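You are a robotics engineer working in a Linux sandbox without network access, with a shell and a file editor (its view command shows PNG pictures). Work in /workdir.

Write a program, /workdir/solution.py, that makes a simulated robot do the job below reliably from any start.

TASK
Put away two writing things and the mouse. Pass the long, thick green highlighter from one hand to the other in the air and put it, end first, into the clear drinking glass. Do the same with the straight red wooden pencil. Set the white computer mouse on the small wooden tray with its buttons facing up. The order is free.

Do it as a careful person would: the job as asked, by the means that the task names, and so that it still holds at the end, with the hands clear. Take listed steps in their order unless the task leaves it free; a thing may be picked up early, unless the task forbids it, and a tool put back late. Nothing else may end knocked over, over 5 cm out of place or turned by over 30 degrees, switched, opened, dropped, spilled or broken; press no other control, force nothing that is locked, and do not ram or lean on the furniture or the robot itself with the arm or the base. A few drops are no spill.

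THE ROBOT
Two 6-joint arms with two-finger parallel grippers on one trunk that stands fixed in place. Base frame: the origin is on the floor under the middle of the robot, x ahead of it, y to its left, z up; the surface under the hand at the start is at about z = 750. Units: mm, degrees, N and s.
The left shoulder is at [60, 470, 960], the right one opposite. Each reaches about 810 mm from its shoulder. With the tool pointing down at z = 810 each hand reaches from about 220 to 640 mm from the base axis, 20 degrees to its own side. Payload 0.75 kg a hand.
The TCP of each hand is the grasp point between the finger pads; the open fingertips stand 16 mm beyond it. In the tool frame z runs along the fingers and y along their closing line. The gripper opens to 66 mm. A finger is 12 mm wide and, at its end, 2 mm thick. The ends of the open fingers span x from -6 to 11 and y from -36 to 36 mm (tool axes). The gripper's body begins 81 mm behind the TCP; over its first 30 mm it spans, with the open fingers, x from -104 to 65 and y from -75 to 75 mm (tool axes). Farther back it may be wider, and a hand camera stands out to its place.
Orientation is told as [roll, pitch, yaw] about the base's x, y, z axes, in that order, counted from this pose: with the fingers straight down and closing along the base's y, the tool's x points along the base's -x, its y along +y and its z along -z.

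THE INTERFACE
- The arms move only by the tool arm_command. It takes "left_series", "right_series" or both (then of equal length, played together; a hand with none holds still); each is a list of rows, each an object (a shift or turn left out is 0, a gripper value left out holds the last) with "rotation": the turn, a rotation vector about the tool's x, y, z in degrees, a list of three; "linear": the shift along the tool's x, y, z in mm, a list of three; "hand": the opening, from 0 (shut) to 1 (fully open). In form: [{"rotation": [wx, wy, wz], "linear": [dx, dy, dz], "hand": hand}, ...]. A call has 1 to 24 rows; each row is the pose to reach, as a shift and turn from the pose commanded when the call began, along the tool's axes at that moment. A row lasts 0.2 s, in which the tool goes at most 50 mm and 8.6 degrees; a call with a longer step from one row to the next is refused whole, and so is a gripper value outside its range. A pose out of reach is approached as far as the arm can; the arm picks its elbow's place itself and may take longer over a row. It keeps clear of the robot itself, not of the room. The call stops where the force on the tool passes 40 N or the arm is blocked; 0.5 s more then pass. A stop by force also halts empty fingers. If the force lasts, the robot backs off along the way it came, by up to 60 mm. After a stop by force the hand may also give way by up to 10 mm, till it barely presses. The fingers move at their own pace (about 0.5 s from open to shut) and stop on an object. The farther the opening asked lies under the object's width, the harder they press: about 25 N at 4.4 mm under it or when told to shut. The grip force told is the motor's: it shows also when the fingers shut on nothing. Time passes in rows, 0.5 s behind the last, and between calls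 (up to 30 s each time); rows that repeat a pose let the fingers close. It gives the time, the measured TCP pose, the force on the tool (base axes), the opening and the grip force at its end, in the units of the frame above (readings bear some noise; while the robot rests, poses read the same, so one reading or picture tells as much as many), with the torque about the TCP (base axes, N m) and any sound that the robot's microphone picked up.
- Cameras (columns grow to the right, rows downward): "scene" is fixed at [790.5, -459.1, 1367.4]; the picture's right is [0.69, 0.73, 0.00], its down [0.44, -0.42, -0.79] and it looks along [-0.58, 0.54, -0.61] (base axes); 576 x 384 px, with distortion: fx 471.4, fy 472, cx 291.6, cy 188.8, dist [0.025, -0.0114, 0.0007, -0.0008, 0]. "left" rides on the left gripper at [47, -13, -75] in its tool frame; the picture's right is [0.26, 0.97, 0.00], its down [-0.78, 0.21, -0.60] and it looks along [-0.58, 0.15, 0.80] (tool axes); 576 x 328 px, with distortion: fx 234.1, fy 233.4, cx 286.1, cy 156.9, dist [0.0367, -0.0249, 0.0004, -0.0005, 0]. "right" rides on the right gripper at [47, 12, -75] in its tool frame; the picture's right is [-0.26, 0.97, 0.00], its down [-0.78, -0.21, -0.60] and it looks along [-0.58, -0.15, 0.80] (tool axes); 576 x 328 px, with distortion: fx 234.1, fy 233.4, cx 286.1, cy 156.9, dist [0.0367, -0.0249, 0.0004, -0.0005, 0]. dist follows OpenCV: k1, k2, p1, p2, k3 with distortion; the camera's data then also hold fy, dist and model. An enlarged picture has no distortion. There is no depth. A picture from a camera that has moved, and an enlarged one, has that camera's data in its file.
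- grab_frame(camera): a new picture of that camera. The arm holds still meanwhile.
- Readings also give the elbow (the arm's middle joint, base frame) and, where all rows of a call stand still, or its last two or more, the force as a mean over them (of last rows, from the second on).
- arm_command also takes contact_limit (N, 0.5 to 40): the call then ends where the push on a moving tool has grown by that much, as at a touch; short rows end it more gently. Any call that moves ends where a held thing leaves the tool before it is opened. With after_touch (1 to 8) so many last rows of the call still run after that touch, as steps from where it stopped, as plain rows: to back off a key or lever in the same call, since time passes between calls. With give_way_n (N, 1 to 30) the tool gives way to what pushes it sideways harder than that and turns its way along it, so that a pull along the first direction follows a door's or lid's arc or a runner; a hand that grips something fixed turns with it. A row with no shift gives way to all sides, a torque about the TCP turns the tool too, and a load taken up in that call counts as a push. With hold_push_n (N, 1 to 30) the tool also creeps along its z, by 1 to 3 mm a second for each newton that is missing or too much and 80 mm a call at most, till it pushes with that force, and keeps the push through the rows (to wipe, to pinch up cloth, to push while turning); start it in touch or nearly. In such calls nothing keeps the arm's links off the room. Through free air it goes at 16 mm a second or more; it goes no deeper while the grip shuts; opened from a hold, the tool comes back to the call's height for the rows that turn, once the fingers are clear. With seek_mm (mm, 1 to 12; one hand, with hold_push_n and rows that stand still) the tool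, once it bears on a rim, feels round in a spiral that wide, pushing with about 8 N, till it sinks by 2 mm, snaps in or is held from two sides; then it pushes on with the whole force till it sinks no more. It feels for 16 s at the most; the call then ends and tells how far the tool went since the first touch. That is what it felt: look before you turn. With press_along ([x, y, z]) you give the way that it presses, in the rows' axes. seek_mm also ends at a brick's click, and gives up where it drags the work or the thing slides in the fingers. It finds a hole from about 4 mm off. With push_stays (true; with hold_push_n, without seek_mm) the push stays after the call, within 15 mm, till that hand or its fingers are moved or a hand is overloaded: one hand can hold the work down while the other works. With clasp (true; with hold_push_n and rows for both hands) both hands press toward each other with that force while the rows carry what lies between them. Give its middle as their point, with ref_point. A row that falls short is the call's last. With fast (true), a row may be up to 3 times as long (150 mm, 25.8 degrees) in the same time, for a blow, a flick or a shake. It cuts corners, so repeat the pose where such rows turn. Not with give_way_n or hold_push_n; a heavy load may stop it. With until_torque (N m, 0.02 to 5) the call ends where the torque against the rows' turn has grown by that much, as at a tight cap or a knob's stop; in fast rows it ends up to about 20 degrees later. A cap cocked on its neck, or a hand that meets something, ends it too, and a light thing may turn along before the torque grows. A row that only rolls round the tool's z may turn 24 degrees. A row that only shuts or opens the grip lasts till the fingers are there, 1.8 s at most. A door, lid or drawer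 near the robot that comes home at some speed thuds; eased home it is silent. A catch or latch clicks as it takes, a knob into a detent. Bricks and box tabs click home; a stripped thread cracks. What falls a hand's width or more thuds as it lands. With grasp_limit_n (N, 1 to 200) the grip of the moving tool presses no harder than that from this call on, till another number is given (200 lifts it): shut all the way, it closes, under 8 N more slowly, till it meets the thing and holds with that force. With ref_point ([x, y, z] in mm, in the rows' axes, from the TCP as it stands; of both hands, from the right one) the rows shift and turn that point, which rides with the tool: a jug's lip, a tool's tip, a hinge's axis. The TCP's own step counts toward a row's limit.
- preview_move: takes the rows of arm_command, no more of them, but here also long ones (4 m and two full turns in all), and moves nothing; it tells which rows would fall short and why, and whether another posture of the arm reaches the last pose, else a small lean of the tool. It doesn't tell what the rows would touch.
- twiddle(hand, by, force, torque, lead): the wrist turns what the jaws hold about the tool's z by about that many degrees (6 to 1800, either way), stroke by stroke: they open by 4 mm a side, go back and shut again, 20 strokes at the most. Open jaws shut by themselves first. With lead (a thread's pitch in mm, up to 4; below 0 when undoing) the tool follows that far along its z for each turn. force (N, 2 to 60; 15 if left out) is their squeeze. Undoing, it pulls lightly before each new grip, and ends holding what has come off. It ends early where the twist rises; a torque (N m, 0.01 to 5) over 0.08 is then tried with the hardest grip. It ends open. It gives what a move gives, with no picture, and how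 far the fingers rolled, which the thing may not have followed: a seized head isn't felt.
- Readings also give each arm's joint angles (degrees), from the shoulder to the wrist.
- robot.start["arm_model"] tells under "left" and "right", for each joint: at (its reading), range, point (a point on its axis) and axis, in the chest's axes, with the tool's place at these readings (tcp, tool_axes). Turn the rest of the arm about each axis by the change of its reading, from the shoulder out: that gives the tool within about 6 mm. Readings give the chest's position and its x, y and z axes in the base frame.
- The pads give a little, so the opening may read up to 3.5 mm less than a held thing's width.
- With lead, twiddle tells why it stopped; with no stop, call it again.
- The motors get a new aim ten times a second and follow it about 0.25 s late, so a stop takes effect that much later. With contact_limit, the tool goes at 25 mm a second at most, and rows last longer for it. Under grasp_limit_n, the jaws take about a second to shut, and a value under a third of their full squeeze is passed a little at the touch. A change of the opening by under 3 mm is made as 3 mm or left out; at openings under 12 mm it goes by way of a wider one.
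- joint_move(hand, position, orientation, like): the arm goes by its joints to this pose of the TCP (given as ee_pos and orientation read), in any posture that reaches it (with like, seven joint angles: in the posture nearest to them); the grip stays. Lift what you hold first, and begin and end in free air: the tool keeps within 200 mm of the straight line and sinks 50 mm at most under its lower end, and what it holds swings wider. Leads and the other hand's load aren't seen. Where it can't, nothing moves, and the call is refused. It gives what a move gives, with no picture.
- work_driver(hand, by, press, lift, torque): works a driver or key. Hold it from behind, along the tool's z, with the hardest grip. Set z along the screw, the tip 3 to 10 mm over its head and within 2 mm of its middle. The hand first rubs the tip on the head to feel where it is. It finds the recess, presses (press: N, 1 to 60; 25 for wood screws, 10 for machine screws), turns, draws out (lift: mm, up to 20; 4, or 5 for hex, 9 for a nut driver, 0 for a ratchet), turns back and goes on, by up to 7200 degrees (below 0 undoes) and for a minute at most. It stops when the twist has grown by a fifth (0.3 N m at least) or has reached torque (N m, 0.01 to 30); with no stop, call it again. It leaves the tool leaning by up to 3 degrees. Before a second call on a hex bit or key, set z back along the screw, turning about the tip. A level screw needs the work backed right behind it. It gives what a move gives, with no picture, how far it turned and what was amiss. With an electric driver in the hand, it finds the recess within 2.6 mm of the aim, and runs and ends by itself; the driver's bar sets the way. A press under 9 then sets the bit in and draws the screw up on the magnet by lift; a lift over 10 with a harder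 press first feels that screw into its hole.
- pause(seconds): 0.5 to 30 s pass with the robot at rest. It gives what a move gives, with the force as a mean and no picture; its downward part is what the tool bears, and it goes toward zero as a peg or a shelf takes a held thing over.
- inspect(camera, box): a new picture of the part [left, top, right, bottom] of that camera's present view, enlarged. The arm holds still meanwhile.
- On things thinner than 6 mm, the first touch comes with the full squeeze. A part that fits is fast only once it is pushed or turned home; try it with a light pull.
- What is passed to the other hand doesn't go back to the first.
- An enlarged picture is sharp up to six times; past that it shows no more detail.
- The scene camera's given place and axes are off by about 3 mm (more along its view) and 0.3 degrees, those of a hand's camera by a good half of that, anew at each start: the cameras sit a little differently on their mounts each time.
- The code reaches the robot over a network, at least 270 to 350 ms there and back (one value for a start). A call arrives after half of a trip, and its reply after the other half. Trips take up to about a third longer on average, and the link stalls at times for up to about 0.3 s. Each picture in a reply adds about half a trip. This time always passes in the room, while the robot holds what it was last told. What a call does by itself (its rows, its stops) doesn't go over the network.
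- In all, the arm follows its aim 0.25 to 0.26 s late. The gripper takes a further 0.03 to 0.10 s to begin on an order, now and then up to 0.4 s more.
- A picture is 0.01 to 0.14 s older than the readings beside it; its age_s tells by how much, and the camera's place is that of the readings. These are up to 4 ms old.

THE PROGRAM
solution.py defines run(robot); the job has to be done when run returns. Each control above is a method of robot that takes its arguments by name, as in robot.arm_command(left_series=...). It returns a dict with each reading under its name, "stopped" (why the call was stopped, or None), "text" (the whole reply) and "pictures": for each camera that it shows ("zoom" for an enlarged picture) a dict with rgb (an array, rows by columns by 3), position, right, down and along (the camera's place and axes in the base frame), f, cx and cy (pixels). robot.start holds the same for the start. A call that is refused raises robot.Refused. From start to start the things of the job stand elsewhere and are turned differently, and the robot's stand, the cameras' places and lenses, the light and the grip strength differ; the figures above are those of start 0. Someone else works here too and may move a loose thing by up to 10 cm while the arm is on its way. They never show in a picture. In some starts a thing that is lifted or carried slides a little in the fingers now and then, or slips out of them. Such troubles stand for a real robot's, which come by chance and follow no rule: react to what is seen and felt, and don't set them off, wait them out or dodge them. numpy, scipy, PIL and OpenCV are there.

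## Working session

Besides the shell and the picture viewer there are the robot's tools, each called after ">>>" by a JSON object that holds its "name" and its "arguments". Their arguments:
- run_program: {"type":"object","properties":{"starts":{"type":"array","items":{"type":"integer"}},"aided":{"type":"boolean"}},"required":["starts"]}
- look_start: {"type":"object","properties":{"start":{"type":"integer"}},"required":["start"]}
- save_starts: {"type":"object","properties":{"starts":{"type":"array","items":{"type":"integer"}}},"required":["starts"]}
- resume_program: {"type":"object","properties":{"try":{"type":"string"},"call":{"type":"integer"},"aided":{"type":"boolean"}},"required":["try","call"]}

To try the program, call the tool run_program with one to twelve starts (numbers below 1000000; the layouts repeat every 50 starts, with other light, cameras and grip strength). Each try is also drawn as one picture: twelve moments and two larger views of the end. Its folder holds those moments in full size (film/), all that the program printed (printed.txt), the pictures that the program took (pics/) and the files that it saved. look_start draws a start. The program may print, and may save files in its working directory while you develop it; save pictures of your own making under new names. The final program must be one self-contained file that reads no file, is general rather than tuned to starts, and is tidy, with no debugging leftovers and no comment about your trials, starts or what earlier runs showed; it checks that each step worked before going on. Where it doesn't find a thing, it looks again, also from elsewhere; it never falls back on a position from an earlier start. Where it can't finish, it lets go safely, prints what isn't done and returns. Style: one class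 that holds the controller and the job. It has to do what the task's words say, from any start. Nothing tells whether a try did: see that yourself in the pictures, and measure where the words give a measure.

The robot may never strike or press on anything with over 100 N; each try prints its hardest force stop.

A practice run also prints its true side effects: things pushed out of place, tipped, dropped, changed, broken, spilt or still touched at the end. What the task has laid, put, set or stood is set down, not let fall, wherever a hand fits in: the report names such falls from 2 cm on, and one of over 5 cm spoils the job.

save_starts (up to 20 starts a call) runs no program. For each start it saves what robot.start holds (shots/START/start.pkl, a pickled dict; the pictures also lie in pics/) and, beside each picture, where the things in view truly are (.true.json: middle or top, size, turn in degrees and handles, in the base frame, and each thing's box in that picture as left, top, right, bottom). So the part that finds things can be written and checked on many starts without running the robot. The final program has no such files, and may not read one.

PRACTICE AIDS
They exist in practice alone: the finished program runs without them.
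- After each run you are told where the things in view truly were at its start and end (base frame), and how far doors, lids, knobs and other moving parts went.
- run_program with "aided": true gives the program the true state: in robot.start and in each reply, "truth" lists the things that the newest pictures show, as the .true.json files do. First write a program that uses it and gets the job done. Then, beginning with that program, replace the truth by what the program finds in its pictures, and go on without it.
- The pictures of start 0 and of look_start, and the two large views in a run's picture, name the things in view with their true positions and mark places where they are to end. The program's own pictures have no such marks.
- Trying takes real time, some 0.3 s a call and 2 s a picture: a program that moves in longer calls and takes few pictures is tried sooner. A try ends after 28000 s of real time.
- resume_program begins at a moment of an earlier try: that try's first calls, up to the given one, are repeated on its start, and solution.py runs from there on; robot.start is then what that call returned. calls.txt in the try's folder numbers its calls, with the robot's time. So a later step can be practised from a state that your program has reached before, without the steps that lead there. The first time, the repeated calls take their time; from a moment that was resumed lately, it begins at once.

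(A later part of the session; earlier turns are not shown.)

>>> {"name": "run_program", "arguments": {"starts": [520,603,604,605,606,607,608,610,611,612,613,614]}}

```text
start 520: the program ran to its end; ended at 738 s after 402 calls; force stops 0; side effects: none; picture: runs/046_start520/film.png
truly, at the start (base frame, mm): highlighter middle [447.0, 237.0, 758.0], turned -27.0 degrees; drinking glass middle [471.0, -56.0, 796.0], turned 110.0 degrees; pencil middle [277.0, 283.0, 754.0], turned 104.0 degrees; computer mouse middle [361.0, -5.0, 761.0], turned 0.0 degrees; wooden tray middle [394.0, -281.0, 756.0], turned -160.0 degrees; scroll wheel middle [361.0, 23.0, 763.0], turned to -0.0 degrees (shut 0.0, open 360.0); main mouse button middle [347.0, 28.0, 761.0], slid to -0.0 (shut 0.0, open 1.0); menu mouse button middle [374.0, 28.0, 761.0], slid to -0.0 (shut 0.0, open 1.0); patch lead plug middle [531.0, 257.0, 755.0], turned -11.0 degrees; recorder stop key middle [605.0, 276.0, 806.0], slid to -0.0 (shut 0.0, open 3.0); recorder forward key middle [605.0, 303.0, 806.0], slid to -0.0 (shut 0.0, open 3.0); recorder rewind key middle [605.0, 330.0, 806.0], slid to -0.0 (shut 0.0, open 3.0); cassette middle [565.0, 150.0, 756.0], turned -87.0 degrees; recorder play key middle [605.0, 357.0, 806.0], slid to -0.0 (shut 0.0, open 3.0); recorder record key middle [605.0, 384.0, 806.0], slid to -0.0 (shut 0.0, open 3.0); patch lead middle [543.0, 379.0, 753.0]
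truly, at the end (base frame, mm): highlighter middle [456.0, -114.0, 816.0], turned 127.0 degrees; drinking glass middle [465.0, -118.0, 796.0], turned 110.0 degrees; pencil middle [488.0, -112.0, 831.0], turned 175.0 degrees; computer mouse middle [395.0, -281.0, 768.0], turned -71.0 degrees; wooden tray middle [395.0, -281.0, 756.0], turned -160.0 degrees; menu mouse button middle [430.0, -283.0, 769.0], slid to -0.0 (shut 0.0, open 1.0); scroll wheel middle [422.0, -272.0, 771.0], turned to -0.0 degrees (shut 0.0, open 360.0); main mouse button middle [422.0, -258.0, 769.0], slid to -0.0 (shut 0.0, open 1.0)
truly, parts that move: scroll wheel turns from 0 (shut) to 360 (open) degrees: -0 at the start, -0 to -0 on the way, -0 at the end; main mouse button slides from 0 (shut) to 1 (open) mm: -0 at the start, -0 to -0 on the way, -0 at the end; menu mouse button slides from 0 (shut) to 1 (open) mm: -0 at the start, -0 to -0 on the way, -0 at the end; recorder stop key slides from 0 (shut) to 3 (open) mm: -0 at the start, -0 to -0 on the way, -0 at the end; recorder forward key slides from 0 (shut) to 3 (open) mm: -0 at the start, -0 to -0 on the way, -0 at the end; recorder rewind key slides from 0 (shut) to 3 (open) mm: -0 at the start, -0 to -0 on the way, -0 at the end; recorder play key slides from 0 (shut) to 3 (open) mm: -0 at the start, -0 to -0 on the way, -0 at the end; recorder record key slides from 0 (shut) to 3 (open) mm: -0 at the start, -0 to -0 on the way, -0 at the end
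the highlighter has left the left hand
the highlighter is not where it was expected
the highlighter is not where it was expected
the highlighter is not where it was expected
the highlighter is not where it was expected
the highlighter is not where it was expected
the highlighter is not where it was expected
the pencil lies otherwise than was thought
All three things are put away.

start 603: the program ran to its end; ended at 493 s after 255 calls; force stops 0; side effects: none; picture: runs/046_start603/film.png
truly, at the start (base frame, mm): highlighter middle [529.0, 159.0, 758.0], turned -67.0 degrees; drinking glass middle [566.0, -43.0, 796.0], turned -140.0 degrees; pencil middle [437.0, 98.0, 754.0], turned 114.0 degrees; computer mouse middle [369.0, -75.0, 761.0], turned 12.0 degrees; wooden tray middle [424.0, -246.0, 756.0], turned -162.0 degrees; scroll wheel middle [363.0, -48.0, 763.0], turned to -0.0 degrees (shut 0.0, open 360.0); main mouse button middle [349.0, -46.0, 761.0], slid to -0.0 (shut 0.0, open 1.0); menu mouse button middle [375.0, -40.0, 761.0], slid to -0.0 (shut 0.0, open 1.0)
truly, at the end (base frame, mm): highlighter middle [568.0, -58.0, 819.0], turned -94.0 degrees; drinking glass middle [566.0, -43.0, 796.0], turned -140.0 degrees; pencil middle [555.0, -65.0, 831.0], turned 86.0 degrees; computer mouse middle [425.0, -244.0, 767.0], turned -72.0 degrees; wooden tray middle [424.0, -245.0, 756.0], turned -162.0 degrees; menu mouse button middle [460.0, -246.0, 770.0], slid to -0.0 (shut 0.0, open 1.0); main mouse button middle [452.0, -221.0, 770.0], slid to -0.0 (shut 0.0, open 1.0); patch lead plug middle [597.0, 448.0, 755.0], turned -171.0 degrees
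truly, parts that move: scroll wheel turns from 0 (shut) to 360 (open) degrees: -0 at the start, -0 to -0 on the way, -0 at the end; main mouse button slides from 0 (shut) to 1 (open) mm: -0 at the start, -0 to -0 on the way, -0 at the end; menu mouse button slides from 0 (shut) to 1 (open) mm: -0 at the start, -0 to -0 on the way, -0 at the end; recorder stop key slides from 0 (shut) to 3 (open) mm: -0 at the start, -0 to -0 on the way, -0 at the end; recorder forward key slides from 0 (shut) to 3 (open) mm: -0 at the start, -0 to -0 on the way, -0 at the end; recorder rewind key slides from 0 (shut) to 3 (open) mm: -0 at the start, -0 to -0 on the way, -0 at the end; recorder play key slides from 0 (shut) to 3 (open) mm: -0 at the start, -0 to -0 on the way, -0 at the end; recorder record key slides from 0 (shut) to 3 (open) mm: -0 at the start, -0 to -0 on the way, -0 at the end
the mouse has left the right hand
All three things are put away.

start 604: the program ran to its end; ended at 486 s after 232 calls; force stops 0; side effects: none; picture: runs/046_start604/film.png
truly, at the start (base frame, mm): highlighter middle [468.0, 123.0, 758.0], turned 59.0 degrees; drinking glass middle [512.0, -99.0, 796.0], turned 110.0 degrees; pencil middle [408.0, 163.0, 754.0], turned -90.0 degrees; computer mouse middle [299.0, 16.0, 761.0], turned 68.0 degrees; wooden tray middle [329.0, -159.0, 756.0], turned -42.0 degrees; main mouse button middle [264.0, 16.0, 761.0], slid to -0.0 (shut 0.0, open 1.0); menu mouse button middle [274.0, 40.0, 761.0], slid to -0.0 (shut 0.0, open 1.0); patch lead plug middle [531.0, 257.0, 755.0], turned -11.0 degrees; recorder stop key middle [605.0, 276.0, 806.0], slid to -0.0 (shut 0.0, open 3.0); cassette middle [565.0, 150.0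, 756.0], turned -87.0 degrees; recorder forward key middle [605.0, 303.0, 806.0], slid to -0.0 (shut 0.0, open 3.0); recorder rewind key middle [605.0, 330.0, 806.0], slid to -0.0 (shut 0.0, open 3.0); recorder play key middle [605.0, 357.0, 806.0], slid to -0.0 (shut 0.0, open 3.0); patch lead middle [543.0, 379.0, 753.0]; recorder record key middle [605.0, 384.0, 806.0], slid to -0.0 (shut 0.0, open 3.0); recorder lid middle [677.0, 330.0, 808.0], turned to -0.0 degrees (shut 0.0, open 95.0)
truly, at the end (base frame, mm): highlighter middle [498.0, -93.0, 819.0], turned 155.0 degrees; drinking glass middle [512.0, -99.0, 796.0], turned 110.0 degrees; pencil middle [528.0, -118.0, 833.0], turned -73.0 degrees; computer mouse middle [330.0, -158.0, 768.0], turned 47.0 degrees; wooden tray middle [330.0, -159.0, 756.0], turned -43.0 degrees; patch lead plug middle [547.0, 498.0, 755.0], turned -171.0 degrees; patch lead middle [543.0, 379.0, 753.0]; recorder record key middle [605.0, 384.0, 806.0], slid to -0.0 (shut 0.0, open 3.0); recorder play key middle [605.0, 357.0, 806.0], slid to -0.0 (shut 0.0, open 3.0); recorder rewind key middle [605.0, 330.0, 806.0], slid to -0.0 (shut 0.0, open 3.0); usb stick middle [571.0, 583.0, 754.0], turned -70.0 degrees; recorder forward key middle [605.0, 303.0, 806.0], slid to -0.0 (shut 0.0, open 3.0); main mouse button middle [296.0, -146.0, 769.0], slid to -0.0 (shut 0.0, open 1.0); patch lead plug middle [531.0, 257.0, 755.0], turned -11.0 degrees
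truly, parts that move: main mouse button slides from 0 (shut) to 1 (open) mm: -0 at the start, -0 to -0 on the way, -0 at the end; menu mouse button slides from 0 (shut) to 1 (open) mm: -0 at the start, -0 to -0 on the way, -0 at the end; recorder stop key slides from 0 (shut) to 3 (open) mm: -0 at the start, -0 to -0 on the way, -0 at the end; recorder forward key slides from 0 (shut) to 3 (open) mm: -0 at the start, -0 to -0 on the way, -0 at the end; recorder rewind key slides from 0 (shut) to 3 (open) mm: -0 at the start, -0 to -0 on the way, -0 at the end; recorder play key slides from 0 (shut) to 3 (open) mm: -0 at the start, -0 to -0 on the way, -0 at the end; recorder record key slides from 0 (shut) to 3 (open) mm: -0 at the start, -0 to -0 on the way, -0 at the end; recorder lid turns from 0 (shut) to 95 (open) degrees: -0 at the start, -0 to -0 on the way, -0 at the end
All three things are put away.

start 605: the program ran to its end; ended at 460 s after 227 calls; force stops 0; side effects: none; picture: runs/046_start605/film.png
truly, at the start (base frame, mm): highlighter middle [448.0, 79.0, 758.0], turned -137.0 degrees; drinking glass middle [506.0, -60.0, 796.0], turned -67.0 degrees; pencil middle [311.0, 240.0, 754.0], turned 116.0 degrees; computer mouse middle [350.0, -16.0, 761.0], turned 3.0 degrees; wooden tray middle [438.0, -267.0, 756.0], turned 4.0 degrees; main mouse button middle [335.0, 16.0, 761.0], slid to -0.0 (shut 0.0, open 1.0); scroll wheel middle [349.0, 12.0, 763.0], turned to -0.0 degrees (shut 0.0, open 360.0); menu mouse button middle [362.0, 17.0, 761.0], slid to -0.0 (shut 0.0, open 1.0); cassette middle [565.0, 150.0, 756.0], turned -87.0 degrees; patch lead plug middle [531.0, 257.0, 755.0], turned -11.0 degrees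; recorder stop key middle [605.0, 276.0, 806.0], slid to -0.0 (shut 0.0, open 3.0); sponge middle [590.0, -250.0, 766.0]; recorder forward key middle [605.0, 303.0, 806.0], slid to -0.0 (shut 0.0, open 3.0); recorder rewind key middle [605.0, 330.0, 806.0], slid to -0.0 (shut 0.0, open 3.0); recorder play key middle [605.0, 357.0, 806.0], slid to -0.0 (shut 0.0, open 3.0); patch lead middle [543.0, 379.0, 753.0]
truly, at the end (base frame, mm): highlighter middle [507.0, -68.0, 816.0], turned -98.0 degrees; drinking glass middle [506.0, -60.0, 796.0], turned -67.0 degrees; pencil middle [494.0, -81.0, 831.0], turned 83.0 degrees; computer mouse middle [438.0, -267.0, 768.0], turned -85.0 degrees; wooden tray middle [438.0, -267.0, 756.0], turned 4.0 degrees; menu mouse button middle [472.0, -278.0, 769.0], slid to -0.0 (shut 0.0, open 1.0); main mouse button middle [470.0, -251.0, 769.0], slid to -0.0 (shut 0.0, open 1.0)
truly, parts that move: main mouse button slides from 0 (shut) to 1 (open) mm: -0 at the start, -0 to -0 on the way, -0 at the end; scroll wheel turns from 0 (shut) to 360 (open) degrees: -0 at the start, -0 to -0 on the way, -0 at the end; menu mouse button slides from 0 (shut) to 1 (open) mm: -0 at the start, -0 to -0 on the way, -0 at the end; recorder stop key slides from 0 (shut) to 3 (open) mm: -0 at the start, -0 to -0 on the way, -0 at the end; recorder forward key slides from 0 (shut) to 3 (open) mm: -0 at the start, -0 to -0 on the way, -0 at the end; recorder rewind key slides from 0 (shut) to 3 (open) mm: -0 at the start, -0 to -0 on the way, -0 at the end; recorder play key slides from 0 (shut) to 3 (open) mm: -0 at the start, -0 to -0 on the way, -0 at the end; recorder record key slides from 0 (shut) to 3 (open) mm: -0 at the start, -0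 to -0 on the way, -0 at the end
All three things are put away.

start 606: the program ran to its end; ended at 487 s after 239 calls; force stops 0; side effects: none; picture: runs/046_start606/film.png
truly, at the start (base frame, mm): highlighter middle [500.0, 137.0, 758.0], turned -81.0 degrees; drinking glass middle [531.0, -4.0, 796.0], turned 138.0 degrees; pencil middle [377.0, 206.0, 754.0], turned -156.0 degrees; computer mouse middle [367.0, -9.0, 761.0], turned 89.0 degrees; wooden tray middle [432.0, -125.0, 756.0], turned -176.0 degrees; main mouse button middle [334.0, -22.0, 761.0], slid to -0.0 (shut 0.0, open 1.0); scroll wheel middle [339.0, -9.0, 763.0], turned to -0.0 degrees (shut 0.0, open 360.0); menu mouse button middle [334.0, 5.0, 761.0], slid to -0.0 (shut 0.0, open 1.0); sponge middle [640.0, -250.0, 766.0]
truly, at the end (base frame, mm): highlighter middle [517.0, -4.0, 819.0], turned 180.0 degrees; drinking glass middle [531.0, -4.0, 796.0], turned 138.0 degrees; pencil middle [507.0, -16.0, 834.0], turned 175.0 degrees; computer mouse middle [434.0, -123.0, 769.0], turned -86.0 degrees; wooden tray middle [433.0, -124.0, 756.0], turned -176.0 degrees
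truly, parts that move: main mouse button slides from 0 (shut) to 1 (open) mm: -0 at the start, -0 to -0 on the way, -0 at the end; scroll wheel turns from 0 (shut) to 360 (open) degrees: -0 at the start, -0 to -0 on the way, -0 at the end; menu mouse button slides from 0 (shut) to 1 (open) mm: -0 at the start, -0 to -0 on the way, -0 at the end; recorder stop key slides from 0 (shut) to 3 (open) mm: -0 at the start, -0 to -0 on the way, -0 at the end; recorder forward key slides from 0 (shut) to 3 (open) mm: -0 at the start, -0 to -0 on the way, -0 at the end; recorder rewind key slides from 0 (shut) to 3 (open) mm: -0 at the start, -0 to -0 on the way, -0 at the end; recorder play key slides from 0 (shut) to 3 (open) mm: -0 at the start, -0 to -0 on the way, -0 at the end; recorder record key slides from 0 (shut) to 3 (open) mm: -0 at the start, -0 to -0 on the way, -0 at the end
All three things are put away.

start 607: the program ran to its end; ended at 486 s after 246 calls; force stops 0; side effects: none; picture: runs/046_start607/film.png
truly, at the start (base frame, mm): highlighter middle [491.0, 195.0, 758.0], turned 151.0 degrees; drinking glass middle [552.0, 0.0, 796.0], turned -20.0 degrees; pencil middle [391.0, 166.0, 754.0], turned 91.0 degrees; computer mouse middle [418.0, -76.0, 761.0], turned 91.0 degrees; wooden tray middle [411.0, -230.0, 756.0], turned -52.0 degrees; scroll wheel middle [390.0, -77.0, 763.0], turned to -0.0 degrees (shut 0.0, open 360.0); main mouse button middle [386.0, -90.0, 761.0], slid to -0.0 (shut 0.0, open 1.0); menu mouse button middle [385.0, -64.0, 761.0], slid to -0.0 (shut 0.0, open 1.0); sponge middle [640.0, -250.0, 766.0]
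truly, at the end (base frame, mm): highlighter middle [537.0, -2.0, 819.0], turned 7.0 degrees; drinking glass middle [552.0, 0.0, 796.0], turned -20.0 degrees; pencil middle [564.0, -23.0, 832.0], turned 92.0 degrees; computer mouse middle [416.0, -226.0, 768.0], turned 37.0 degrees; wooden tray middle [414.0, -228.0, 756.0], turned -52.0 degrees; main mouse button middle [385.0, -208.0, 770.0], slid to -0.0 (shut 0.0, open 1.0); scroll wheel middle [399.0, -204.0, 772.0], turned to -0.0 degrees (shut 0.0, open 360.0); menu mouse button middle [406.0, -192.0, 769.0], slid to -0.0 (shut 0.0, open 1.0); patch lead plug middle [597.0, 498.0, 755.0], turned -171.0 degrees; patch lead middle [593.0, 379.0, 753.0]
truly, parts that move: scroll wheel turns from 0 (shut) to 360 (open) degrees: -0 at the start, -0 to -0 on the way, -0 at the end; main mouse button slides from 0 (shut) to 1 (open) mm: -0 at the start, -0 to -0 on the way, -0 at the end; menu mouse button slides from 0 (shut) to 1 (open) mm: -0 at the start, -0 to -0 on the way, -0 at the end; recorder stop key slides from 0 (shut) to 3 (open) mm: -0 at the start, -0 to -0 on the way, -0 at the end; recorder forward key slides from 0 (shut) to 3 (open) mm: -0 at the start, -0 to -0 on the way, -0 at the end; recorder rewind key slides from 0 (shut) to 3 (open) mm: -0 at the start, -0 to -0 on the way, -0 at the end; recorder play key slides from 0 (shut) to 3 (open) mm: -0 at the start, -0 to -0 on the way, -0 at the end; recorder record key slides from 0 (shut) to 3 (open) mm: -0 at the start, -0 to -0 on the way, -0 at the end
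the pencil is not where it was expected
All three things are put away.

start 608: the program ran to its end; ended at 499 s after 249 calls; force stops 0; side effects: none; picture: runs/046_start608/film.png
truly, at the start (base frame, mm): highlighter middle [478.0, 310.0, 758.0], turned -71.0 degrees; drinking glass middle [493.0, -2.0, 796.0], turned -71.0 degrees; pencil middle [356.0, 202.0, 754.0], turned 129.0 degrees; computer mouse middle [372.0, -62.0, 761.0], turned -167.0 degrees; wooden tray middle [301.0, -220.0, 756.0], turned -34.0 degrees; menu mouse button middle [367.0, -97.0, 761.0], slid to -0.0 (shut 0.0, open 1.0); main mouse button middle [393.0, -91.0, 761.0], slid to -0.0 (shut 0.0, open 1.0); patch lead plug middle [531.0, 307.0, 755.0], turned -11.0 degrees; cassette middle [565.0, 200.0, 756.0], turned -87.0 degrees; recorder stop key middle [605.0, 326.0, 806.0], slid to -0.0 (shut 0.0, open 3.0); recorder forward key middle [605.0, 353.0, 806.0], slid to -0.0 (shut 0.0, open 3.0); recorder rewind key middle [605.0, 380.0, 806.0], slid to -0.0 (shut 0.0, open 3.0); recorder play key middle [605.0, 407.0, 806.0], slid to -0.0 (shut 0.0, open 3.0); recorder record key middle [605.0, 434.0, 806.0], slid to -0.0 (shut 0.0, open 3.0); patch lead middle [543.0, 429.0, 753.0]; microphone plug middle [676.0, 225.0, 756.0], turned -90.0 degrees
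truly, at the end (base frame, mm): highlighter middle [479.0, -1.0, 819.0], turned -180.0 degrees; drinking glass middle [493.0, -2.0, 796.0], turned -71.0 degrees; pencil middle [471.0, -13.0, 832.0], turned 0.0 degrees; computer mouse middle [301.0, -219.0, 768.0], turned -123.0 degrees; wooden tray middle [301.0, -220.0, 756.0], turned -34.0 degrees; menu mouse button middle [321.0, -248.0, 769.0], slid to -0.0 (shut 0.0, open 1.0); scroll wheel middle [324.0, -235.0, 771.0], turned to 0.0 degrees (shut 0.0, open 360.0); main mouse button middle [336.0, -226.0, 769.0], slid to -0.0 (shut 0.0, open 1.0); patch lead middle [543.0, 429.0, 753.0]; recorder record key middle [605.0, 434.0, 806.0], slid to -0.0 (shut 0.0, open 3.0); patch lead plug middle [547.0, 548.0, 755.0], turned -171.0 degrees; recorder play key middle [605.0, 407.0, 806.0], slid to -0.0 (shut 0.0, open 3.0); recorder rewind key middle [605.0, 380.0, 806.0], slid to -0.0 (shut 0.0, open 3.0); recorder forward key middle [605.0, 353.0, 806.0], slid to -0.0 (shut 0.0, open 3.0); patch lead plug middle [531.0, 307.0, 755.0], turned -11.0 degrees; recorder stop key middle [605.0, 326.0, 806.0], slid to -0.0 (shut 0.0, open 3.0)
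truly, parts that move: menu mouse button slides from 0 (shut) to 1 (open) mm: -0 at the start, -0 to -0 on the way, -0 at the end; main mouse button slides from 0 (shut) to 1 (open) mm: -0 at the start, -0 to -0 on the way, -0 at the end; recorder stop key slides from 0 (shut) to 3 (open) mm: -0 at the start, -0 to -0 on the way, -0 at the end; recorder forward key slides from 0 (shut) to 3 (open) mm: -0 at the start, -0 to -0 on the way, -0 at the end; recorder rewind key slides from 0 (shut) to 3 (open) mm: -0 at the start, -0 to -0 on the way, -0 at the end; recorder play key slides from 0 (shut) to 3 (open) mm: -0 at the start, -0 to -0 on the way, -0 at the end; recorder record key slides from 0 (shut) to 3 (open) mm: -0 at the start, -0 to -0 on the way, -0 at the end; scroll wheel turns from 0 (shut) to 360 (open) degrees: -0 at the start, -0 to -0 on the way, 0 at the end
the mouse has left the right hand
All three things are put away.

start 610: the program ran to its end; ended at 514 s after 260 calls; force stops 0; side effects: none; picture: runs/046_start610/film.png
truly, at the start (base frame, mm): highlighter middle [520.0, 218.0, 758.0], turned 113.0 degrees; drinking glass middle [569.0, -147.0, 796.0], turned 179.0 degrees; pencil middle [355.0, 112.0, 754.0], turned -149.0 degrees; computer mouse middle [441.0, -30.0, 761.0], turned -72.0 degrees; wooden tray middle [456.0, -230.0, 756.0], turned -79.0 degrees; main mouse button middle [468.0, -7.0, 761.0], slid to -0.0 (shut 0.0, open 1.0); menu mouse button middle [476.0, -33.0, 761.0], slid to -0.0 (shut 0.0, open 1.0)
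truly, at the end (base frame, mm): highlighter middle [556.0, -139.0, 819.0], turned -22.0 degrees; drinking glass middle [569.0, -147.0, 796.0], turned 179.0 degrees; pencil middle [587.0, -165.0, 833.0], turned -22.0 degrees; computer mouse middle [456.0, -230.0, 768.0], turned 11.0 degrees; wooden tray middle [456.0, -230.0, 756.0], turned -79.0 degrees; main mouse button middle [437.0, -200.0, 770.0], slid to -0.0 (shut 0.0, open 1.0); scroll wheel middle [451.0, -202.0, 771.0], turned to -0.0 degrees (shut 0.0, open 360.0); menu mouse button middle [464.0, -195.0, 769.0], slid to -0.0 (shut 0.0, open 1.0)
truly, parts that move: main mouse button slides from 0 (shut) to 1 (open) mm: -0 at the start, -0 to -0 on the way, -0 at the end; menu mouse button slides from 0 (shut) to 1 (open) mm: -0 at the start, -0 to -0 on the way, -0 at the end; scroll wheel turns from 0 (shut) to 360 (open) degrees: -0 at the start, -0 to -0 on the way, -0 at the end; recorder stop key slides from 0 (shut) to 3 (open) mm: -0 at the start, -0 to -0 on the way, -0 at the end; recorder forward key slides from 0 (shut) to 3 (open) mm: -0 at the start, -0 to -0 on the way, -0 at the end; recorder rewind key slides from 0 (shut) to 3 (open) mm: -0 at the start, -0 to -0 on the way, -0 at the end; recorder play key slides from 0 (shut) to 3 (open) mm: -0 at the start, -0 to -0 on the way, -0 at the end; recorder record key slides from 0 (shut) to 3 (open) mm: -0 at the start, -0 to -0 on the way, -0 at the end
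the pencil is not where it was expected
All three things are put away.

start 611: the program ran to its end; ended at 484 s after 242 calls; force stops 0; side effects: none; picture: runs/046_start611/film.png
truly, at the start (base frame, mm): highlighter middle [443.0, 318.0, 758.0], turned -131.0 degrees; drinking glass middle [486.0, -229.0, 796.0], turned -177.0 degrees; pencil middle [291.0, 179.0, 754.0], turned 101.0 degrees; computer mouse middle [371.0, 1.0, 761.0], turned -20.0 degrees; wooden tray middle [324.0, -243.0, 756.0], turned -37.0 degrees; main mouse button middle [370.0, 36.0, 761.0], slid to -0.0 (shut 0.0, open 1.0); menu mouse button middle [395.0, 27.0, 761.0], slid to -0.0 (shut 0.0, open 1.0); patch lead plug middle [531.0, 257.0, 755.0], turned -11.0 degrees; cassette middle [565.0, 150.0, 756.0], turned -87.0 degrees; recorder stop key middle [605.0, 276.0, 806.0], slid to -0.0 (shut 0.0, open 3.0); recorder forward key middle [605.0, 303.0, 806.0], slid to -0.0 (shut 0.0, open 3.0); recorder rewind key middle [605.0, 330.0, 806.0], slid to -0.0 (shut 0.0, open 3.0); recorder play key middle [605.0, 357.0, 806.0], slid to -0.0 (shut 0.0, open 3.0)
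truly, at the end (base frame, mm): highlighter middle [500.0, -234.0, 819.0], turned -24.0 degrees; drinking glass middle [486.0, -229.0, 796.0], turned -177.0 degrees; pencil middle [461.0, -230.0, 832.0], turned -22.0 degrees; computer mouse middle [325.0, -242.0, 768.0], turned -126.0 degrees; wooden tray middle [325.0, -242.0, 756.0], turned -37.0 degrees; menu mouse button middle [344.0, -272.0, 770.0], slid to -0.0 (shut 0.0, open 1.0); scroll wheel middle [348.0, -259.0, 772.0], turned to -0.0 degrees (shut 0.0, open 360.0); main mouse button middle [360.0, -251.0, 769.0], slid to -0.0 (shut 0.0, open 1.0); patch lead plug middle [547.0, 498.0, 755.0], turned -171.0 degrees; patch lead middle [543.0, 379.0, 753.0]; recorder record key middle [605.0, 384.0, 806.0], slid to -0.0 (shut 0.0, open 3.0); recorder play key middle [605.0, 357.0, 806.0], slid to -0.0 (shut 0.0, open 3.0); recorder rewind key middle [605.0, 330.0, 806.0], slid to -0.0 (shut 0.0, open 3.0); recorder forward key middle [605.0, 303.0, 806.0], slid to -0.0 (shut 0.0, open 3.0)
truly, parts that move: main mouse button slides from 0 (shut) to 1 (open) mm: -0 at the start, -0 to -0 on the way, -0 at the end; menu mouse button slides from 0 (shut) to 1 (open) mm: -0 at the start, -0 to -0 on the way, -0 at the end; recorder stop key slides from 0 (shut) to 3 (open) mm: -0 at the start, -0 to -0 on the way, -0 at the end; recorder forward key slides from 0 (shut) to 3 (open) mm: -0 at the start, -0 to -0 on the way, -0 at the end; recorder rewind key slides from 0 (shut) to 3 (open) mm: -0 at the start, -0 to -0 on the way, -0 at the end; recorder play key slides from 0 (shut) to 3 (open) mm: -0 at the start, -0 to -0 on the way, -0 at the end; recorder record key slides from 0 (shut) to 3 (open)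 mm: -0 at the start, -0 to -0 on the way, -0 at the end; recorder lid turns from 0 (shut) to 95 (open) degrees: -0 at the start, -0 to -0 on the way, -0 at the end
All three things are put away.

start 612: the program ran to its end; ended at 462 s after 239 calls; force stops 0; side effects: none; picture: runs/046_start612/film.png
truly, at the start (base frame, mm): highlighter middle [430.0, 281.0, 758.0], turned -139.0 degrees; drinking glass middle [480.0, -209.0, 796.0], turned -68.0 degrees; pencil middle [344.0, 122.0, 754.0], turned -88.0 degrees; computer mouse middle [371.0, -37.0, 761.0], turned 134.0 degrees; wooden tray middle [328.0, -231.0, 756.0], turned -113.0 degrees; menu mouse button middle [338.0, -50.0, 761.0], slid to -0.0 (shut 0.0, open 1.0); scroll wheel middle [351.0, -57.0, 763.0], turned to -0.0 degrees (shut 0.0, open 360.0); main mouse button middle [357.0, -69.0, 761.0], slid to -0.0 (shut 0.0, open 1.0); patch lead plug middle [531.0, 257.0, 755.0], turned -11.0 degrees; cassette middle [565.0, 150.0, 756.0], turned -87.0 degrees; recorder stop key middle [605.0, 276.0, 806.0], slid to -0.0 (shut 0.0, open 3.0); recorder forward key middle [605.0, 303.0, 806.0], slid to -0.0 (shut 0.0, open 3.0); recorder rewind key middle [605.0, 330.0, 806.0], slid to -0.0 (shut 0.0, open 3.0); recorder play key middle [605.0, 357.0, 806.0], slid to -0.0 (shut 0.0, open 3.0); sponge middle [590.0, -250.0, 766.0]; patch lead middle [543.0, 379.0, 753.0]
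truly, at the end (base frame, mm): highlighter middle [483.0, -197.0, 818.0], turned 92.0 degrees; drinking glass middle [480.0, -209.0, 796.0], turned -68.0 degrees; pencil middle [488.0, -233.0, 832.0], turned -51.0 degrees; computer mouse middle [328.0, -231.0, 768.0], turned 157.0 degrees; wooden tray middle [327.0, -231.0, 756.0], turned -113.0 degrees; main mouse button middle [327.0, -267.0, 769.0], slid to -0.0 (shut 0.0, open 1.0); scroll wheel middle [317.0, -257.0, 771.0], turned to -0.0 degrees (shut 0.0, open 360.0); menu mouse button middle [303.0, -256.0, 769.0], slid to -0.0 (shut 0.0, open 1.0); patch lead plug middle [547.0, 498.0, 755.0], turned -171.0 degrees; patch lead middle [543.0, 379.0, 753.0]; recorder record key middle [605.0, 384.0, 806.0], slid to -0.0 (shut 0.0, open 3.0); recorder play key middle [605.0, 357.0, 806.0], slid to -0.0 (shut 0.0, open 3.0); recorder rewind key middle [605.0, 330.0, 806.0], slid to -0.0 (shut 0.0, open 3.0); usb stick middle [571.0, 583.0, 754.0], turned -70.0 degrees
truly, parts that move: menu mouse button slides from 0 (shut) to 1 (open) mm: -0 at the start, -0 to -0 on the way, -0 at the end; scroll wheel turns from 0 (shut) to 360 (open) degrees: -0 at the start, -0 to -0 on the way, -0 at the end; main mouse button slides from 0 (shut) to 1 (open) mm: -0 at the start, -0 to -0 on the way, -0 at the end; recorder stop key slides from 0 (shut) to 3 (open) mm: -0 at the start, -0 to -0 on the way, -0 at the end; recorder forward key slides from 0 (shut) to 3 (open) mm: -0 at the start, -0 to -0 on the way, -0 at the end; recorder rewind key slides from 0 (shut) to 3 (open) mm: -0 at the start, -0 to -0 on the way, -0 at the end; recorder play key slides from 0 (shut) to 3 (open) mm: -0 at the start, -0 to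 -0 on the way, -0 at the end; recorder record key slides from 0 (shut) to 3 (open) mm: -0 at the start, -0 to -0 on the way, -0 at the end
All three things are put away.

start 613: the program ran to its end; ended at 512 s after 266 calls; force stops 0; side effects: none; picture: runs/046_start613/film.png
truly, at the start (base frame, mm): highlighter middle [472.0, 371.0, 758.0], turned 120.0 degrees; drinking glass middle [483.0, -3.0, 796.0], turned 147.0 degrees; pencil middle [340.0, 243.0, 754.0], turned 170.0 degrees; computer mouse middle [343.0, 113.0, 761.0], turned -127.0 degrees; wooden tray middle [339.0, -128.0, 756.0], turned 43.0 degrees; menu mouse button middle [361.0, 83.0, 761.0], slid to -0.0 (shut 0.0, open 1.0); scroll wheel middle [365.0, 96.0, 763.0], turned to -0.0 degrees (shut 0.0, open 360.0); main mouse button middle [377.0, 104.0, 761.0], slid to -0.0 (shut 0.0, open 1.0); sponge middle [590.0, -200.0, 766.0]; cassette middle [565.0, 200.0, 756.0], turned -87.0 degrees; rechargeable battery middle [700.0, 10.0, 757.0], turned -90.0 degrees
truly, at the end (base frame, mm): highlighter middle [468.0, -2.0, 819.0], turned -2.0 degrees; drinking glass middle [483.0, -3.0, 796.0], turned 147.0 degrees; pencil middle [460.0, -15.0, 832.0], turned -4.0 degrees; computer mouse middle [339.0, -129.0, 768.0], turned -48.0 degrees; wooden tray middle [339.0, -129.0, 756.0], turned 42.0 degrees; patch lead middle [543.0, 429.0, 753.0]; recorder record key middle [605.0, 434.0, 806.0], slid to -0.0 (shut 0.0, open 3.0); recorder play key middle [605.0, 407.0, 806.0], slid to -0.0 (shut 0.0, open 3.0); recorder rewind key middle [605.0, 380.0, 806.0], slid to -0.0 (shut 0.0, open 3.0); recorder forward key middle [605.0, 353.0, 806.0], slid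 to -0.0 (shut 0.0, open 3.0); patch lead plug middle [531.0, 307.0, 755.0], turned -11.0 degrees; recorder stop key middle [605.0, 326.0, 806.0], slid to -0.0 (shut 0.0, open 3.0)
truly, parts that move: menu mouse button slides from 0 (shut) to 1 (open) mm: -0 at the start, -0 to -0 on the way, -0 at the end; scroll wheel turns from 0 (shut) to 360 (open) degrees: -0 at the start, -0 to -0 on the way, -0 at the end; main mouse button slides from 0 (shut) to 1 (open) mm: -0 at the start, -0 to -0 on the way, -0 at the end; recorder record key slides from 0 (shut) to 3 (open) mm: -0 at the start, -0 to -0 on the way, -0 at the end; recorder play key slides from 0 (shut) to 3 (open) mm: -0 at the start, -0 to -0 on the way, -0 at the end; recorder rewind key slides from 0 (shut) to 3 (open) mm: -0 at the start, -0 to -0 on the way, -0 at the end; recorder forward key slides from 0 (shut) to 3 (open) mm: -0 at the start, -0 to -0 on the way, -0 at the end; recorder stop key slides from 0 (shut) to 3 (open) mm: -0 at the start, -0 to -0 on the way, -0 at the end
the highlighter is not where it was expected
All three things are put away.

start 614: the program ran to its end; ended at 438 s after 223 calls; force stops 0; side effects: none; picture: runs/046_start614/film.png
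truly, at the start (base frame, mm): highlighter middle [454.0, 330.0, 758.0], turned 143.0 degrees; drinking glass middle [489.0, -177.0, 796.0], turned -8.0 degrees; pencil middle [376.0, 192.0, 754.0], turned 176.0 degrees; computer mouse middle [428.0, 68.0, 761.0], turned 132.0 degrees; wooden tray middle [350.0, -148.0, 756.0], turned -32.0 degrees; main mouse button middle [412.0, 36.0, 761.0], slid to -0.0 (shut 0.0, open 1.0); scroll wheel middle [407.0, 49.0, 763.0], turned to -0.0 degrees (shut 0.0, open 360.0); menu mouse button middle [395.0, 56.0, 761.0], slid to -0.0 (shut 0.0, open 1.0); sponge middle [590.0, -200.0, 766.0]
truly, at the end (base frame, mm): highlighter middle [500.0, -168.0, 818.0], turned -125.0 degrees; drinking glass middle [489.0, -177.0, 796.0], turned -7.0 degrees; pencil middle [479.0, -199.0, 831.0], turned 84.0 degrees; computer mouse middle [353.0, -143.0, 768.0], turned 56.0 degrees; wooden tray middle [352.0, -145.0, 756.0], turned -32.0 degrees; scroll wheel middle [330.0, -127.0, 772.0], turned to -0.0 degrees (shut 0.0, open 360.0); main mouse button middle [318.0, -136.0, 770.0], slid to -0.0 (shut 0.0, open 1.0); menu mouse button middle [333.0, -113.0, 769.0], slid to -0.0 (shut 0.0, open 1.0); sponge middle [590.0, -200.0, 766.0]; notebook cover middle [700.0, -420.0, 762.0], turned to -0.0 degrees (shut 0.0, open 178.0); notebook middle [700.0, -420.0, 755.0], turned 94.0 degrees; patch lead middle [543.0, 429.0, 753.0]; recorder record key middle [605.0, 434.0, 806.0], slid to -0.0 (shut 0.0, open 3.0); recorder play key middle [605.0, 407.0, 806.0], slid to -0.0 (shut 0.0, open 3.0); recorder rewind key middle [605.0, 380.0, 806.0], slid to -0.0 (shut 0.0, open 3.0); recorder forward key middle [605.0, 353.0, 806.0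], slid to -0.0 (shut 0.0, open 3.0)
truly, parts that move: main mouse button slides from 0 (shut) to 1 (open) mm: -0 at the start, -0 to -0 on the way, -0 at the end; scroll wheel turns from 0 (shut) to 360 (open) degrees: -0 at the start, -0 to -0 on the way, -0 at the end; menu mouse button slides from 0 (shut) to 1 (open) mm: -0 at the start, -0 to -0 on the way, -0 at the end; recorder record key slides from 0 (shut) to 3 (open) mm: -0 at the start, -0 to -0 on the way, -0 at the end; recorder play key slides from 0 (shut) to 3 (open) mm: -0 at the start, -0 to -0 on the way, -0 at the end; recorder rewind key slides from 0 (shut) to 3 (open) mm: -0 at the start, -0 to -0 on the way, -0 at the end; recorder forward key slides from 0 (shut) to 3 (open) mm: -0 at the start, -0 to -0 on the way, -0 at the end; recorder stop key slides from 0 (shut) to 3 (open) mm: -0 at the start, -0 to -0 on the way, -0 at the end
All three things are put away.
```

```bash
cd /workdir && python3 dev/s.py 46 | cut -c1-170; awk -F'[][ ]' '$2>=118 && $2<=215' runs/046_start520/dbg.txt | grep -v "DONE" | cut -c1-170 | head -120
```

```text
== 046_start520
[107 188s]   adopt glass scene True  [ 462. -124.  750.] sup 0.74 (array([ 460.1, -121.3,  750. ]), [1.0, 0.0, 0.0])
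[137 233s] STOP stopped in row 8 (left hand): the held thing left the tool; the commanded pose is now the measured one
[137 233s]   !! send ['left'] the highlighter has left the left hand
[139 238s] slide left [427.  243.1 858.4] miss [ 3.8 -2.4 10.3] [ 0.2 -1.4 -0.2] q [31 22 97  2 58  4] w 12.1 F [-0.1, 0.9, -9.0] cpu 0.0
[183 301s]   !! verify [] the highlighter is not where it was expected
[195 326s]   !! verify [] the highlighter is not where it was expected
[204 343s]   !! verify [] the highlighter is not where it was expected
[215 361s]   !! verify [] the highlighter is not where it was expected
[232 389s]   !! verify [] the highlighter is not where it was expected
[244 409s]   !! verify [] the highlighter is not where it was expected
[247 422s] slide left [305.3 -20.  765.5] miss [ 1.7 -1.4  6.8] [ 0.4  0.6 -0.5] q [ 62  52  62   3  64 124] w 14.6 F [3.1, -3.1, 15.4] cpu 0.0
[250 428s] DONE set_aside ['highlighter'] cpu 1
[269 462s]   !! verify [] the pencil lies otherwise than was thought
[277 481s] slid penc [12.3  0.2  1.9] 2 deg
== 046_start603
[65 139s]   !! verify [] the mouse has left the right hand
[131 256s] slid high [0.4 0.  3.2] -7 deg
== 046_start604
[168 349s] slide left [404.9 183.5 763.5] miss [ 4.4 -1.6  2.9] [-0.7 -0.4  0. ] q [ 41  37  95  -3  47 -50] w 22.5 F [-5.6, 3.8, 5.7] cpu 0.0
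== 046_start605
== 046_start606
[101 211s] slid high [0.4 0.  1.8] -5 deg
[227 451s] slid penc [-3.4  0.5 -4.3] 0 deg
[228 456s] slide right [497.4 -22.5 902.4] miss [-1.3  2.5  5.4] [ 0.3 -0.5  0.1] q [  35   48   52   38   65 -106] w 5.6 F [-0.9, 0.5, 10.1] cpu 0.0
[231 461s]   adopt pencil left False HOME [556.4  -3.2 835.2] sup 0.00
== 046_start607
[165 327s]   !! verify [] the pencil is not where it was expected
[172 337s]   adopt pencil scene True  [390.  92. 754.] sup 1.00 (array([390.9,  85. , 754. ]), [-0.03, 1.0, 0.0])
== 046_start608
[63 137s] STOP stopped in row 8 (right hand): the held thing left the tool; the commanded pose is now the measured one
[63 137s]   !! send ['right'] the mouse has left the right hand
[65 142s] slide right [369.7 -55.6 862.3] miss [ 1.1  2.3 11.8] [ 1.  -0.8  0.1] q [ 53  38  69   0  71 -53] w 12.1 F [-0.6, -0.2, -9.3] cpu 0.0
== 046_start610
[146 287s] slid high [-2.7 -0.2  2.9] 6 deg
[177 346s]   !! verify [] the pencil is not where it was expected
[184 359s]   adopt pencil scene True  [384.  28. 754.] sup 1.00 (array([391.9,  32.1, 754. ]), [-0.91, -0.42, 0.0])
[213 418s] slid penc [-0.7  0.  -3.5] -0 deg
== 046_start611
[222 439s] slid penc [-3.3 -0.4  0.5] 1 deg
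== 046_start612
== 046_start613
[75 158s] DONE set_aside ['mouse'] cpu 1
[121 234s]   !! verify [] the highlighter is not where it was expected
[127 242s]   adopt highlighter scene True  [432.  280.  758.5] sup 0.99 (array([433.2, 278.9, 758.5]), [-0.69, 0.73, -0.0])
[258 488s]   adopt pencil left False HOME [509.4  -3.4 835.1] sup 0.00
== 046_start614
[74 148s] slide right [ 349.4 -148.4  776.4] miss [2.  4.2 1.1] [-0.8  0.3  0.7] q [ 62  36 100 -40  54 124] w 56.8 F [-3.1, -2.3, 5.9] cpu 0.0
[90 177s] slide left [435.1 344.  763.5] miss [0.7 0.7 4.4] [-0.5 -0.1  0.1] q [ 21  30 109  -7  40 -17] w 30.9 F [5.0, -0.5, 18.5] cpu 0.0
[156 299s] slide left [355.1 191.6 763.4] miss [ 1.1 -2.1  4.3] [ 0.4 -0.2  0. ] q [ 46  31 107  -6  42  40] w 22.8 F [-15.5, 12.7, 14.4] cpu 0.0
[217 425s]   adopt highlighter scene False HOME [ 501.7 -178.3  818.7] sup 0.00
[218 425s]   adopt highlighter scene False HOME [ 501.7 -178.3  818.7] sup 0.00
[118 199s]   adopt highlighter scene False  [414.  250.  758.5] sup 0.66 
[119 199s]   adopt highlighter scene False  [498.  206.  758.5] sup 0.36 
[120 199s]   adopt highlighter scene False  [672.   46.  758.5] sup 0.46 
[122 207s] travel left [ 352.9  281.6 1004.8] miss [-0.5 -2.9  3.4] [ 0.2 -0.3  0.1] q [ 32  -3 103   2  76  -2] w 66.0 F [-9.0, 8.1, -3.6] cpu 0.0
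[123 207s]   see left sur 1 high 0.98[-0.7  1.4 -0.2]
[124 211s] travel left [426.5 243.8 811. ] miss [ 2.  -0.6  0.3] [ 0.1 -0.6 -0.4] q [ 31  28 100   2  51   5] w 66.0 F [-12.4, 6.7, 3.3] cpu 0.0
[125 211s]   see left sur 0 high 0.99[1.3 0.1 0.1]
[126 214s] grip left 31 -> 31.0 0.0
[127 216s] slide left [425.5 244.4 788. ] miss [-0.1  0.4 -0.5] [-0.1  0.  -0.2] q [ 31  31 101   2  48   5] w 31.0 F [4.1, -1.9, 5.0] cpu 0.0
[128 216s]   see left sur 0 high 0.99[ 0.2 -0.1 -0.2]
[132 224s] slide left [425.3 244.4 771. ] miss [ 0.1 -0.1 -0.3] [-0.1  0.   0.1] q [ 31  33 101   2  46   5] w 31.0 F [14.2, -7.3, -7.0] cpu 0.0
[133 224s]   see left sur 0 high 0.98[ 0.3  0.2 -0.2]
[134 226s] slide left [425.2 244.7 763.5] miss [-0.1 -0.4  1.7] [-0.  -0.2  0. ] q [ 31  34 101   2  45   4] w 31.0 F [5.0, -3.4, 13.7] cpu 0.0
[136 230s] grip left 0 -> 14.6 33.2
[136 230s]   attach highlighter left [-21.3   0.    7.5] [-1.0, -0.0, 0.0]
[137 233s] STOP stopped in row 8 (left hand): the held thing left the tool; the commanded pose is now the measured one
[137 233s]   !! send ['left'] the highlighter has left the left hand
[137 233s]   !! pick ['highlighter'] the highlighter has left the left hand
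[138 234s] grip left 12.0 -> 12.1 0.2
[139 238s] slide left [427.  243.1 858.4] miss [ 3.8 -2.4 10.3] [ 0.2 -1.4 -0.2] q [31 22 97  2 58  4] w 12.1 F [-0.1, 0.9, -9.0] cpu 0.0
[141 243s] travel left [ 232.4  389.7 1080.1] miss [0.7 0.7 2.5] [-0.  -0.3  0.1] q [ 24 -32 115   2  96  -1] w 12.1 F [1.2, -2.7, -8.0] cpu 0.0
[142 243s]   see scene sur 2 glas 0.75[-0.   0.1 -0. ] mous 1.00[-0.1 -0.1 -0.3] tray 1.00[-0.1 -0.1  0. ]
[143 243s]   see scene sur 0 high 0.99[-1.3 -2.9  0. ] penc 0.82[0. 0. 0.]
[145 243s]   adopt highlighter scene False  [456.  226.  758.5] sup 0.99 
[146 243s]   adopt highlighter scene False  [414.  246.  758.5] sup 0.54 
[147 243s]   adopt highlighter scene False  [498.  206.  758.5] sup 0.35 
[148 243s]   adopt highlighter scene False  [672.   18.  758.5] sup 0.47 
[149 243s]   see scene sur 0 high 0.99[-0.  0.  0.] penc 0.82[ 0. -0.  0.]
[151 243s]   adopt highlighter scene False  [456.  226.  758.5] sup 0.99 
[152 243s]   adopt highlighter scene False  [414.  246.  758.5] sup 0.54 
[153 243s]   adopt highlighter scene False  [498.  204.  758.5] sup 0.36 
[154 243s]   adopt highlighter scene False  [672.   46.  758.5] sup 0.46 
[156 255s] grip left 66.0 -> 65.7 0.1
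[157 258s] travel left [ 353.2  278.9 1004.8] miss [-0.2 -0.2  1.2] [-0.1 -0.4  0.1] q [ 32  -3 104   2  76  -2] w 65.7 F [-10.5, 7.3, -4.4] cpu 0.0
[158 258s]   see left sur 1 high 0.97[-0.7  1.2 -0.2]
[159 262s] travel left [426.3 240.4 811. ] miss [ 4.1 -1.6  0.7] [-0.1 -0.6 -0.4] q [31 29 99  2 52  6] w 65.7 F [-10.0, 5.4, 4.2] cpu 0.0
[160 262s]   see left sur 1 high 0.99[1.3 0.2 0.3]
[161 264s] grip left 31 -> 30.7 0.0
[163 268s] slide left [425.3 241.  788. ] miss [-0.  -0.5 -0.1] [-0.1 -0.   0.3] q [ 31  31 100   2  48   6] w 30.7 F [-4.1, 1.9, -3.2] cpu 0.0
[164 268s]   see left sur 0 high 0.99[ 0.1  0.1 -0.2]
[167 275s] slide left [425.3 241.2 771. ] miss [ 0.3 -0.1 -0.9] [ 0.1 -0.2 -0. ] q [ 31  33 101   2  46   6] w 30.7 F [9.4, -5.5, -1.0] cpu 0.0
[168 275s]   see left sur 0 high 0.99[ 0.4 -0.1  0. ]
[169 278s] slide left [424.9 241.3 763.5] miss [-0.8  1.   2.3] [-0.   0.1 -0.2] q [ 31  34 101   2  45   6] w 30.7 F [-6.3, 4.8, 12.4] cpu 0.0
[171 281s] grip left 0 -> 14.6 33.1
[171 281s]   attach highlighter left [-23.    0.    7.7] [-1.0, 0.0, -0.0]
[173 284s]   see left sur 0 high 0.99[-0.2 -0.4 -0. ]
[173 284s]      held high [-23.2  -0.4   7.7] ang -179.6 
[174 284s]   see scene sur 0 glas 0.75[-0.  0. -0.] mous 1.00[-0.  0. -0.] tray 1.00[ 0. -0.  0.]
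[175 288s] grip right 66.0 -> 65.7 0.0
[177 294s] travel left [376.6  44.1 920.7] miss [-0.7 -2.1 -0.1] [ 0.2 -0.3  0.2] q [ 67  28  88 -50  56   5] w 14.6 F [-5.7, 15.0, 0.8] cpu 0.1
[179 294s]   see left sur 1 high 0.15 REJ
[179 294s]   see scene sur 0 mous 1.00[ 0.  0. -0.] tray 1.00[0. 0. 0.]
[182 298s]   see left sur 1 high 0.10 REJ
[182 298s]   see scene sur 0 mous 1.00[ 0.  0. -0.] tray 1.00[ 0. -0.  0.]
[183 301s]   !! verify [] the highlighter is not where it was expected
[183 301s]   !! hand_over ['highlighter'] the highlighter is not where it was expected
[184 301s]   see scene sur 0 mous 1.00[-0.  0. -0.] tray 1.00[-0. -0.  0.]
[186 307s] travel left [402. 250. 921.] miss [-0.5 -0.3 -0.7] [ 0.  -0.2  0.2] q [ 47   2 129 -65  34  10] w 14.6 F [8.8, -11.0, -3.4] cpu 0.0
[187 307s]   see scene sur 0 glas 0.75[-0.  0. -0.] mous 1.00[-0.  0. -0.] tray 1.00[0. 0. 0.]
[189 316s] travel left [332.3  78.1 920.4] miss [-1.4  1.6 -3.5] [ 0.1  0.7 -0.2] q [ 37  33  81  46  82 -24] w 14.6 F [-7.1, 3.7, 1.6] cpu 0.1
[191 316s]   see left sur 1 glas 0.96[-0.1  0.6 -0.4] high 0.09 REJ
[191 316s]   see scene sur 0 glas 0.74[ 0.  0. -0.] high 0.36 REJ mous 1.00[-0.  0. -0.] tray 1.00[ 0. -0.  0.]
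[194 321s]   see left sur 1 glas 0.96[ 0.   0.1 -0.1] high 0.08 REJ
[194 321s]   see scene sur 0 glas 0.73[ 0. -0. -0.] high 0.37 REJ mous 1.00[-0.  0. -0.] tray 1.00[ 0. -0.  0.]
[195 326s]   !! verify [] the highlighter is not where it was expected
[195 326s]   !! hand_over ['highlighter'] the highlighter is not where it was expected
[196 326s]   see scene sur 0 glas 0.74[-0.1 -0.1 -0. ] high 0.36 REJ mous 1.00[-0.  0.  0.] tray 1.00[ 0. -0.  0.]
[198 336s] travel left [308.   37.2 920.7] miss [-0.5 -0.1 -0.8] [ 0.4 -0.2  0.1] q [ 75  34  78 -43  79  21] w 14.6 F [6.3, -20.9, -3.5] cpu 0.1
[200 336s]   see left sur 3 high 0.24 REJ
[200 336s]   see scene sur 0 mous 1.00[-0. -0.  0.] tray 1.00[ 0. -0. -0.]
[203 339s]   see left sur 1 high 0.18 REJ
[203 339s]   see scene sur 0 mous 1.00[-0. -0.  0.] tray 1.00[ 0. -0. -0.]
[204 343s]   !! verify [] the highlighter is not where it was expected
[204 343s]   !! hand_over ['highlighter'] the highlighter is not where it was expected
[205 343s]   see scene sur 0 
[207 349s] travel left [402. 200. 921.] miss [-0.4  0.4 -0.7] [0.1 0.2 0. ] q [ 55  15 110 -52  57  19] w 14.6 F [7.1, -14.3, -4.9] cpu 0.1
[208 349s]   see scene sur 0 glas 0.75[0.1 0.3 0. ] mous 1.00[ 0.  0. -0.] tray 1.00[0. 0. 0.]
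[209 353s] travel left [376.5  94.2 920.7] miss [ 0.2 -1.7  1.1] [ 0.1 -0.3  0.2] q [ 64  21 101 -53  51   9] w 14.6 F [-5.3, 11.0, 1.8] cpu 0.0
[211 353s]   see left sur 0 high 0.16 REJ
[211 353s]   see scene sur 0 tray 1.00[ 0.  0. -0.]
[214 357s]   see left sur 0 high 0.16 REJ
[214 357s]   see scene sur 0 tray 1.00[ 0. -0. -0.]
[215 361s]   !! verify [] the highlighter is not where it was expected
[215 361s]   !! hand_over ['highlighter'] the highlighter is not where it was expected
```

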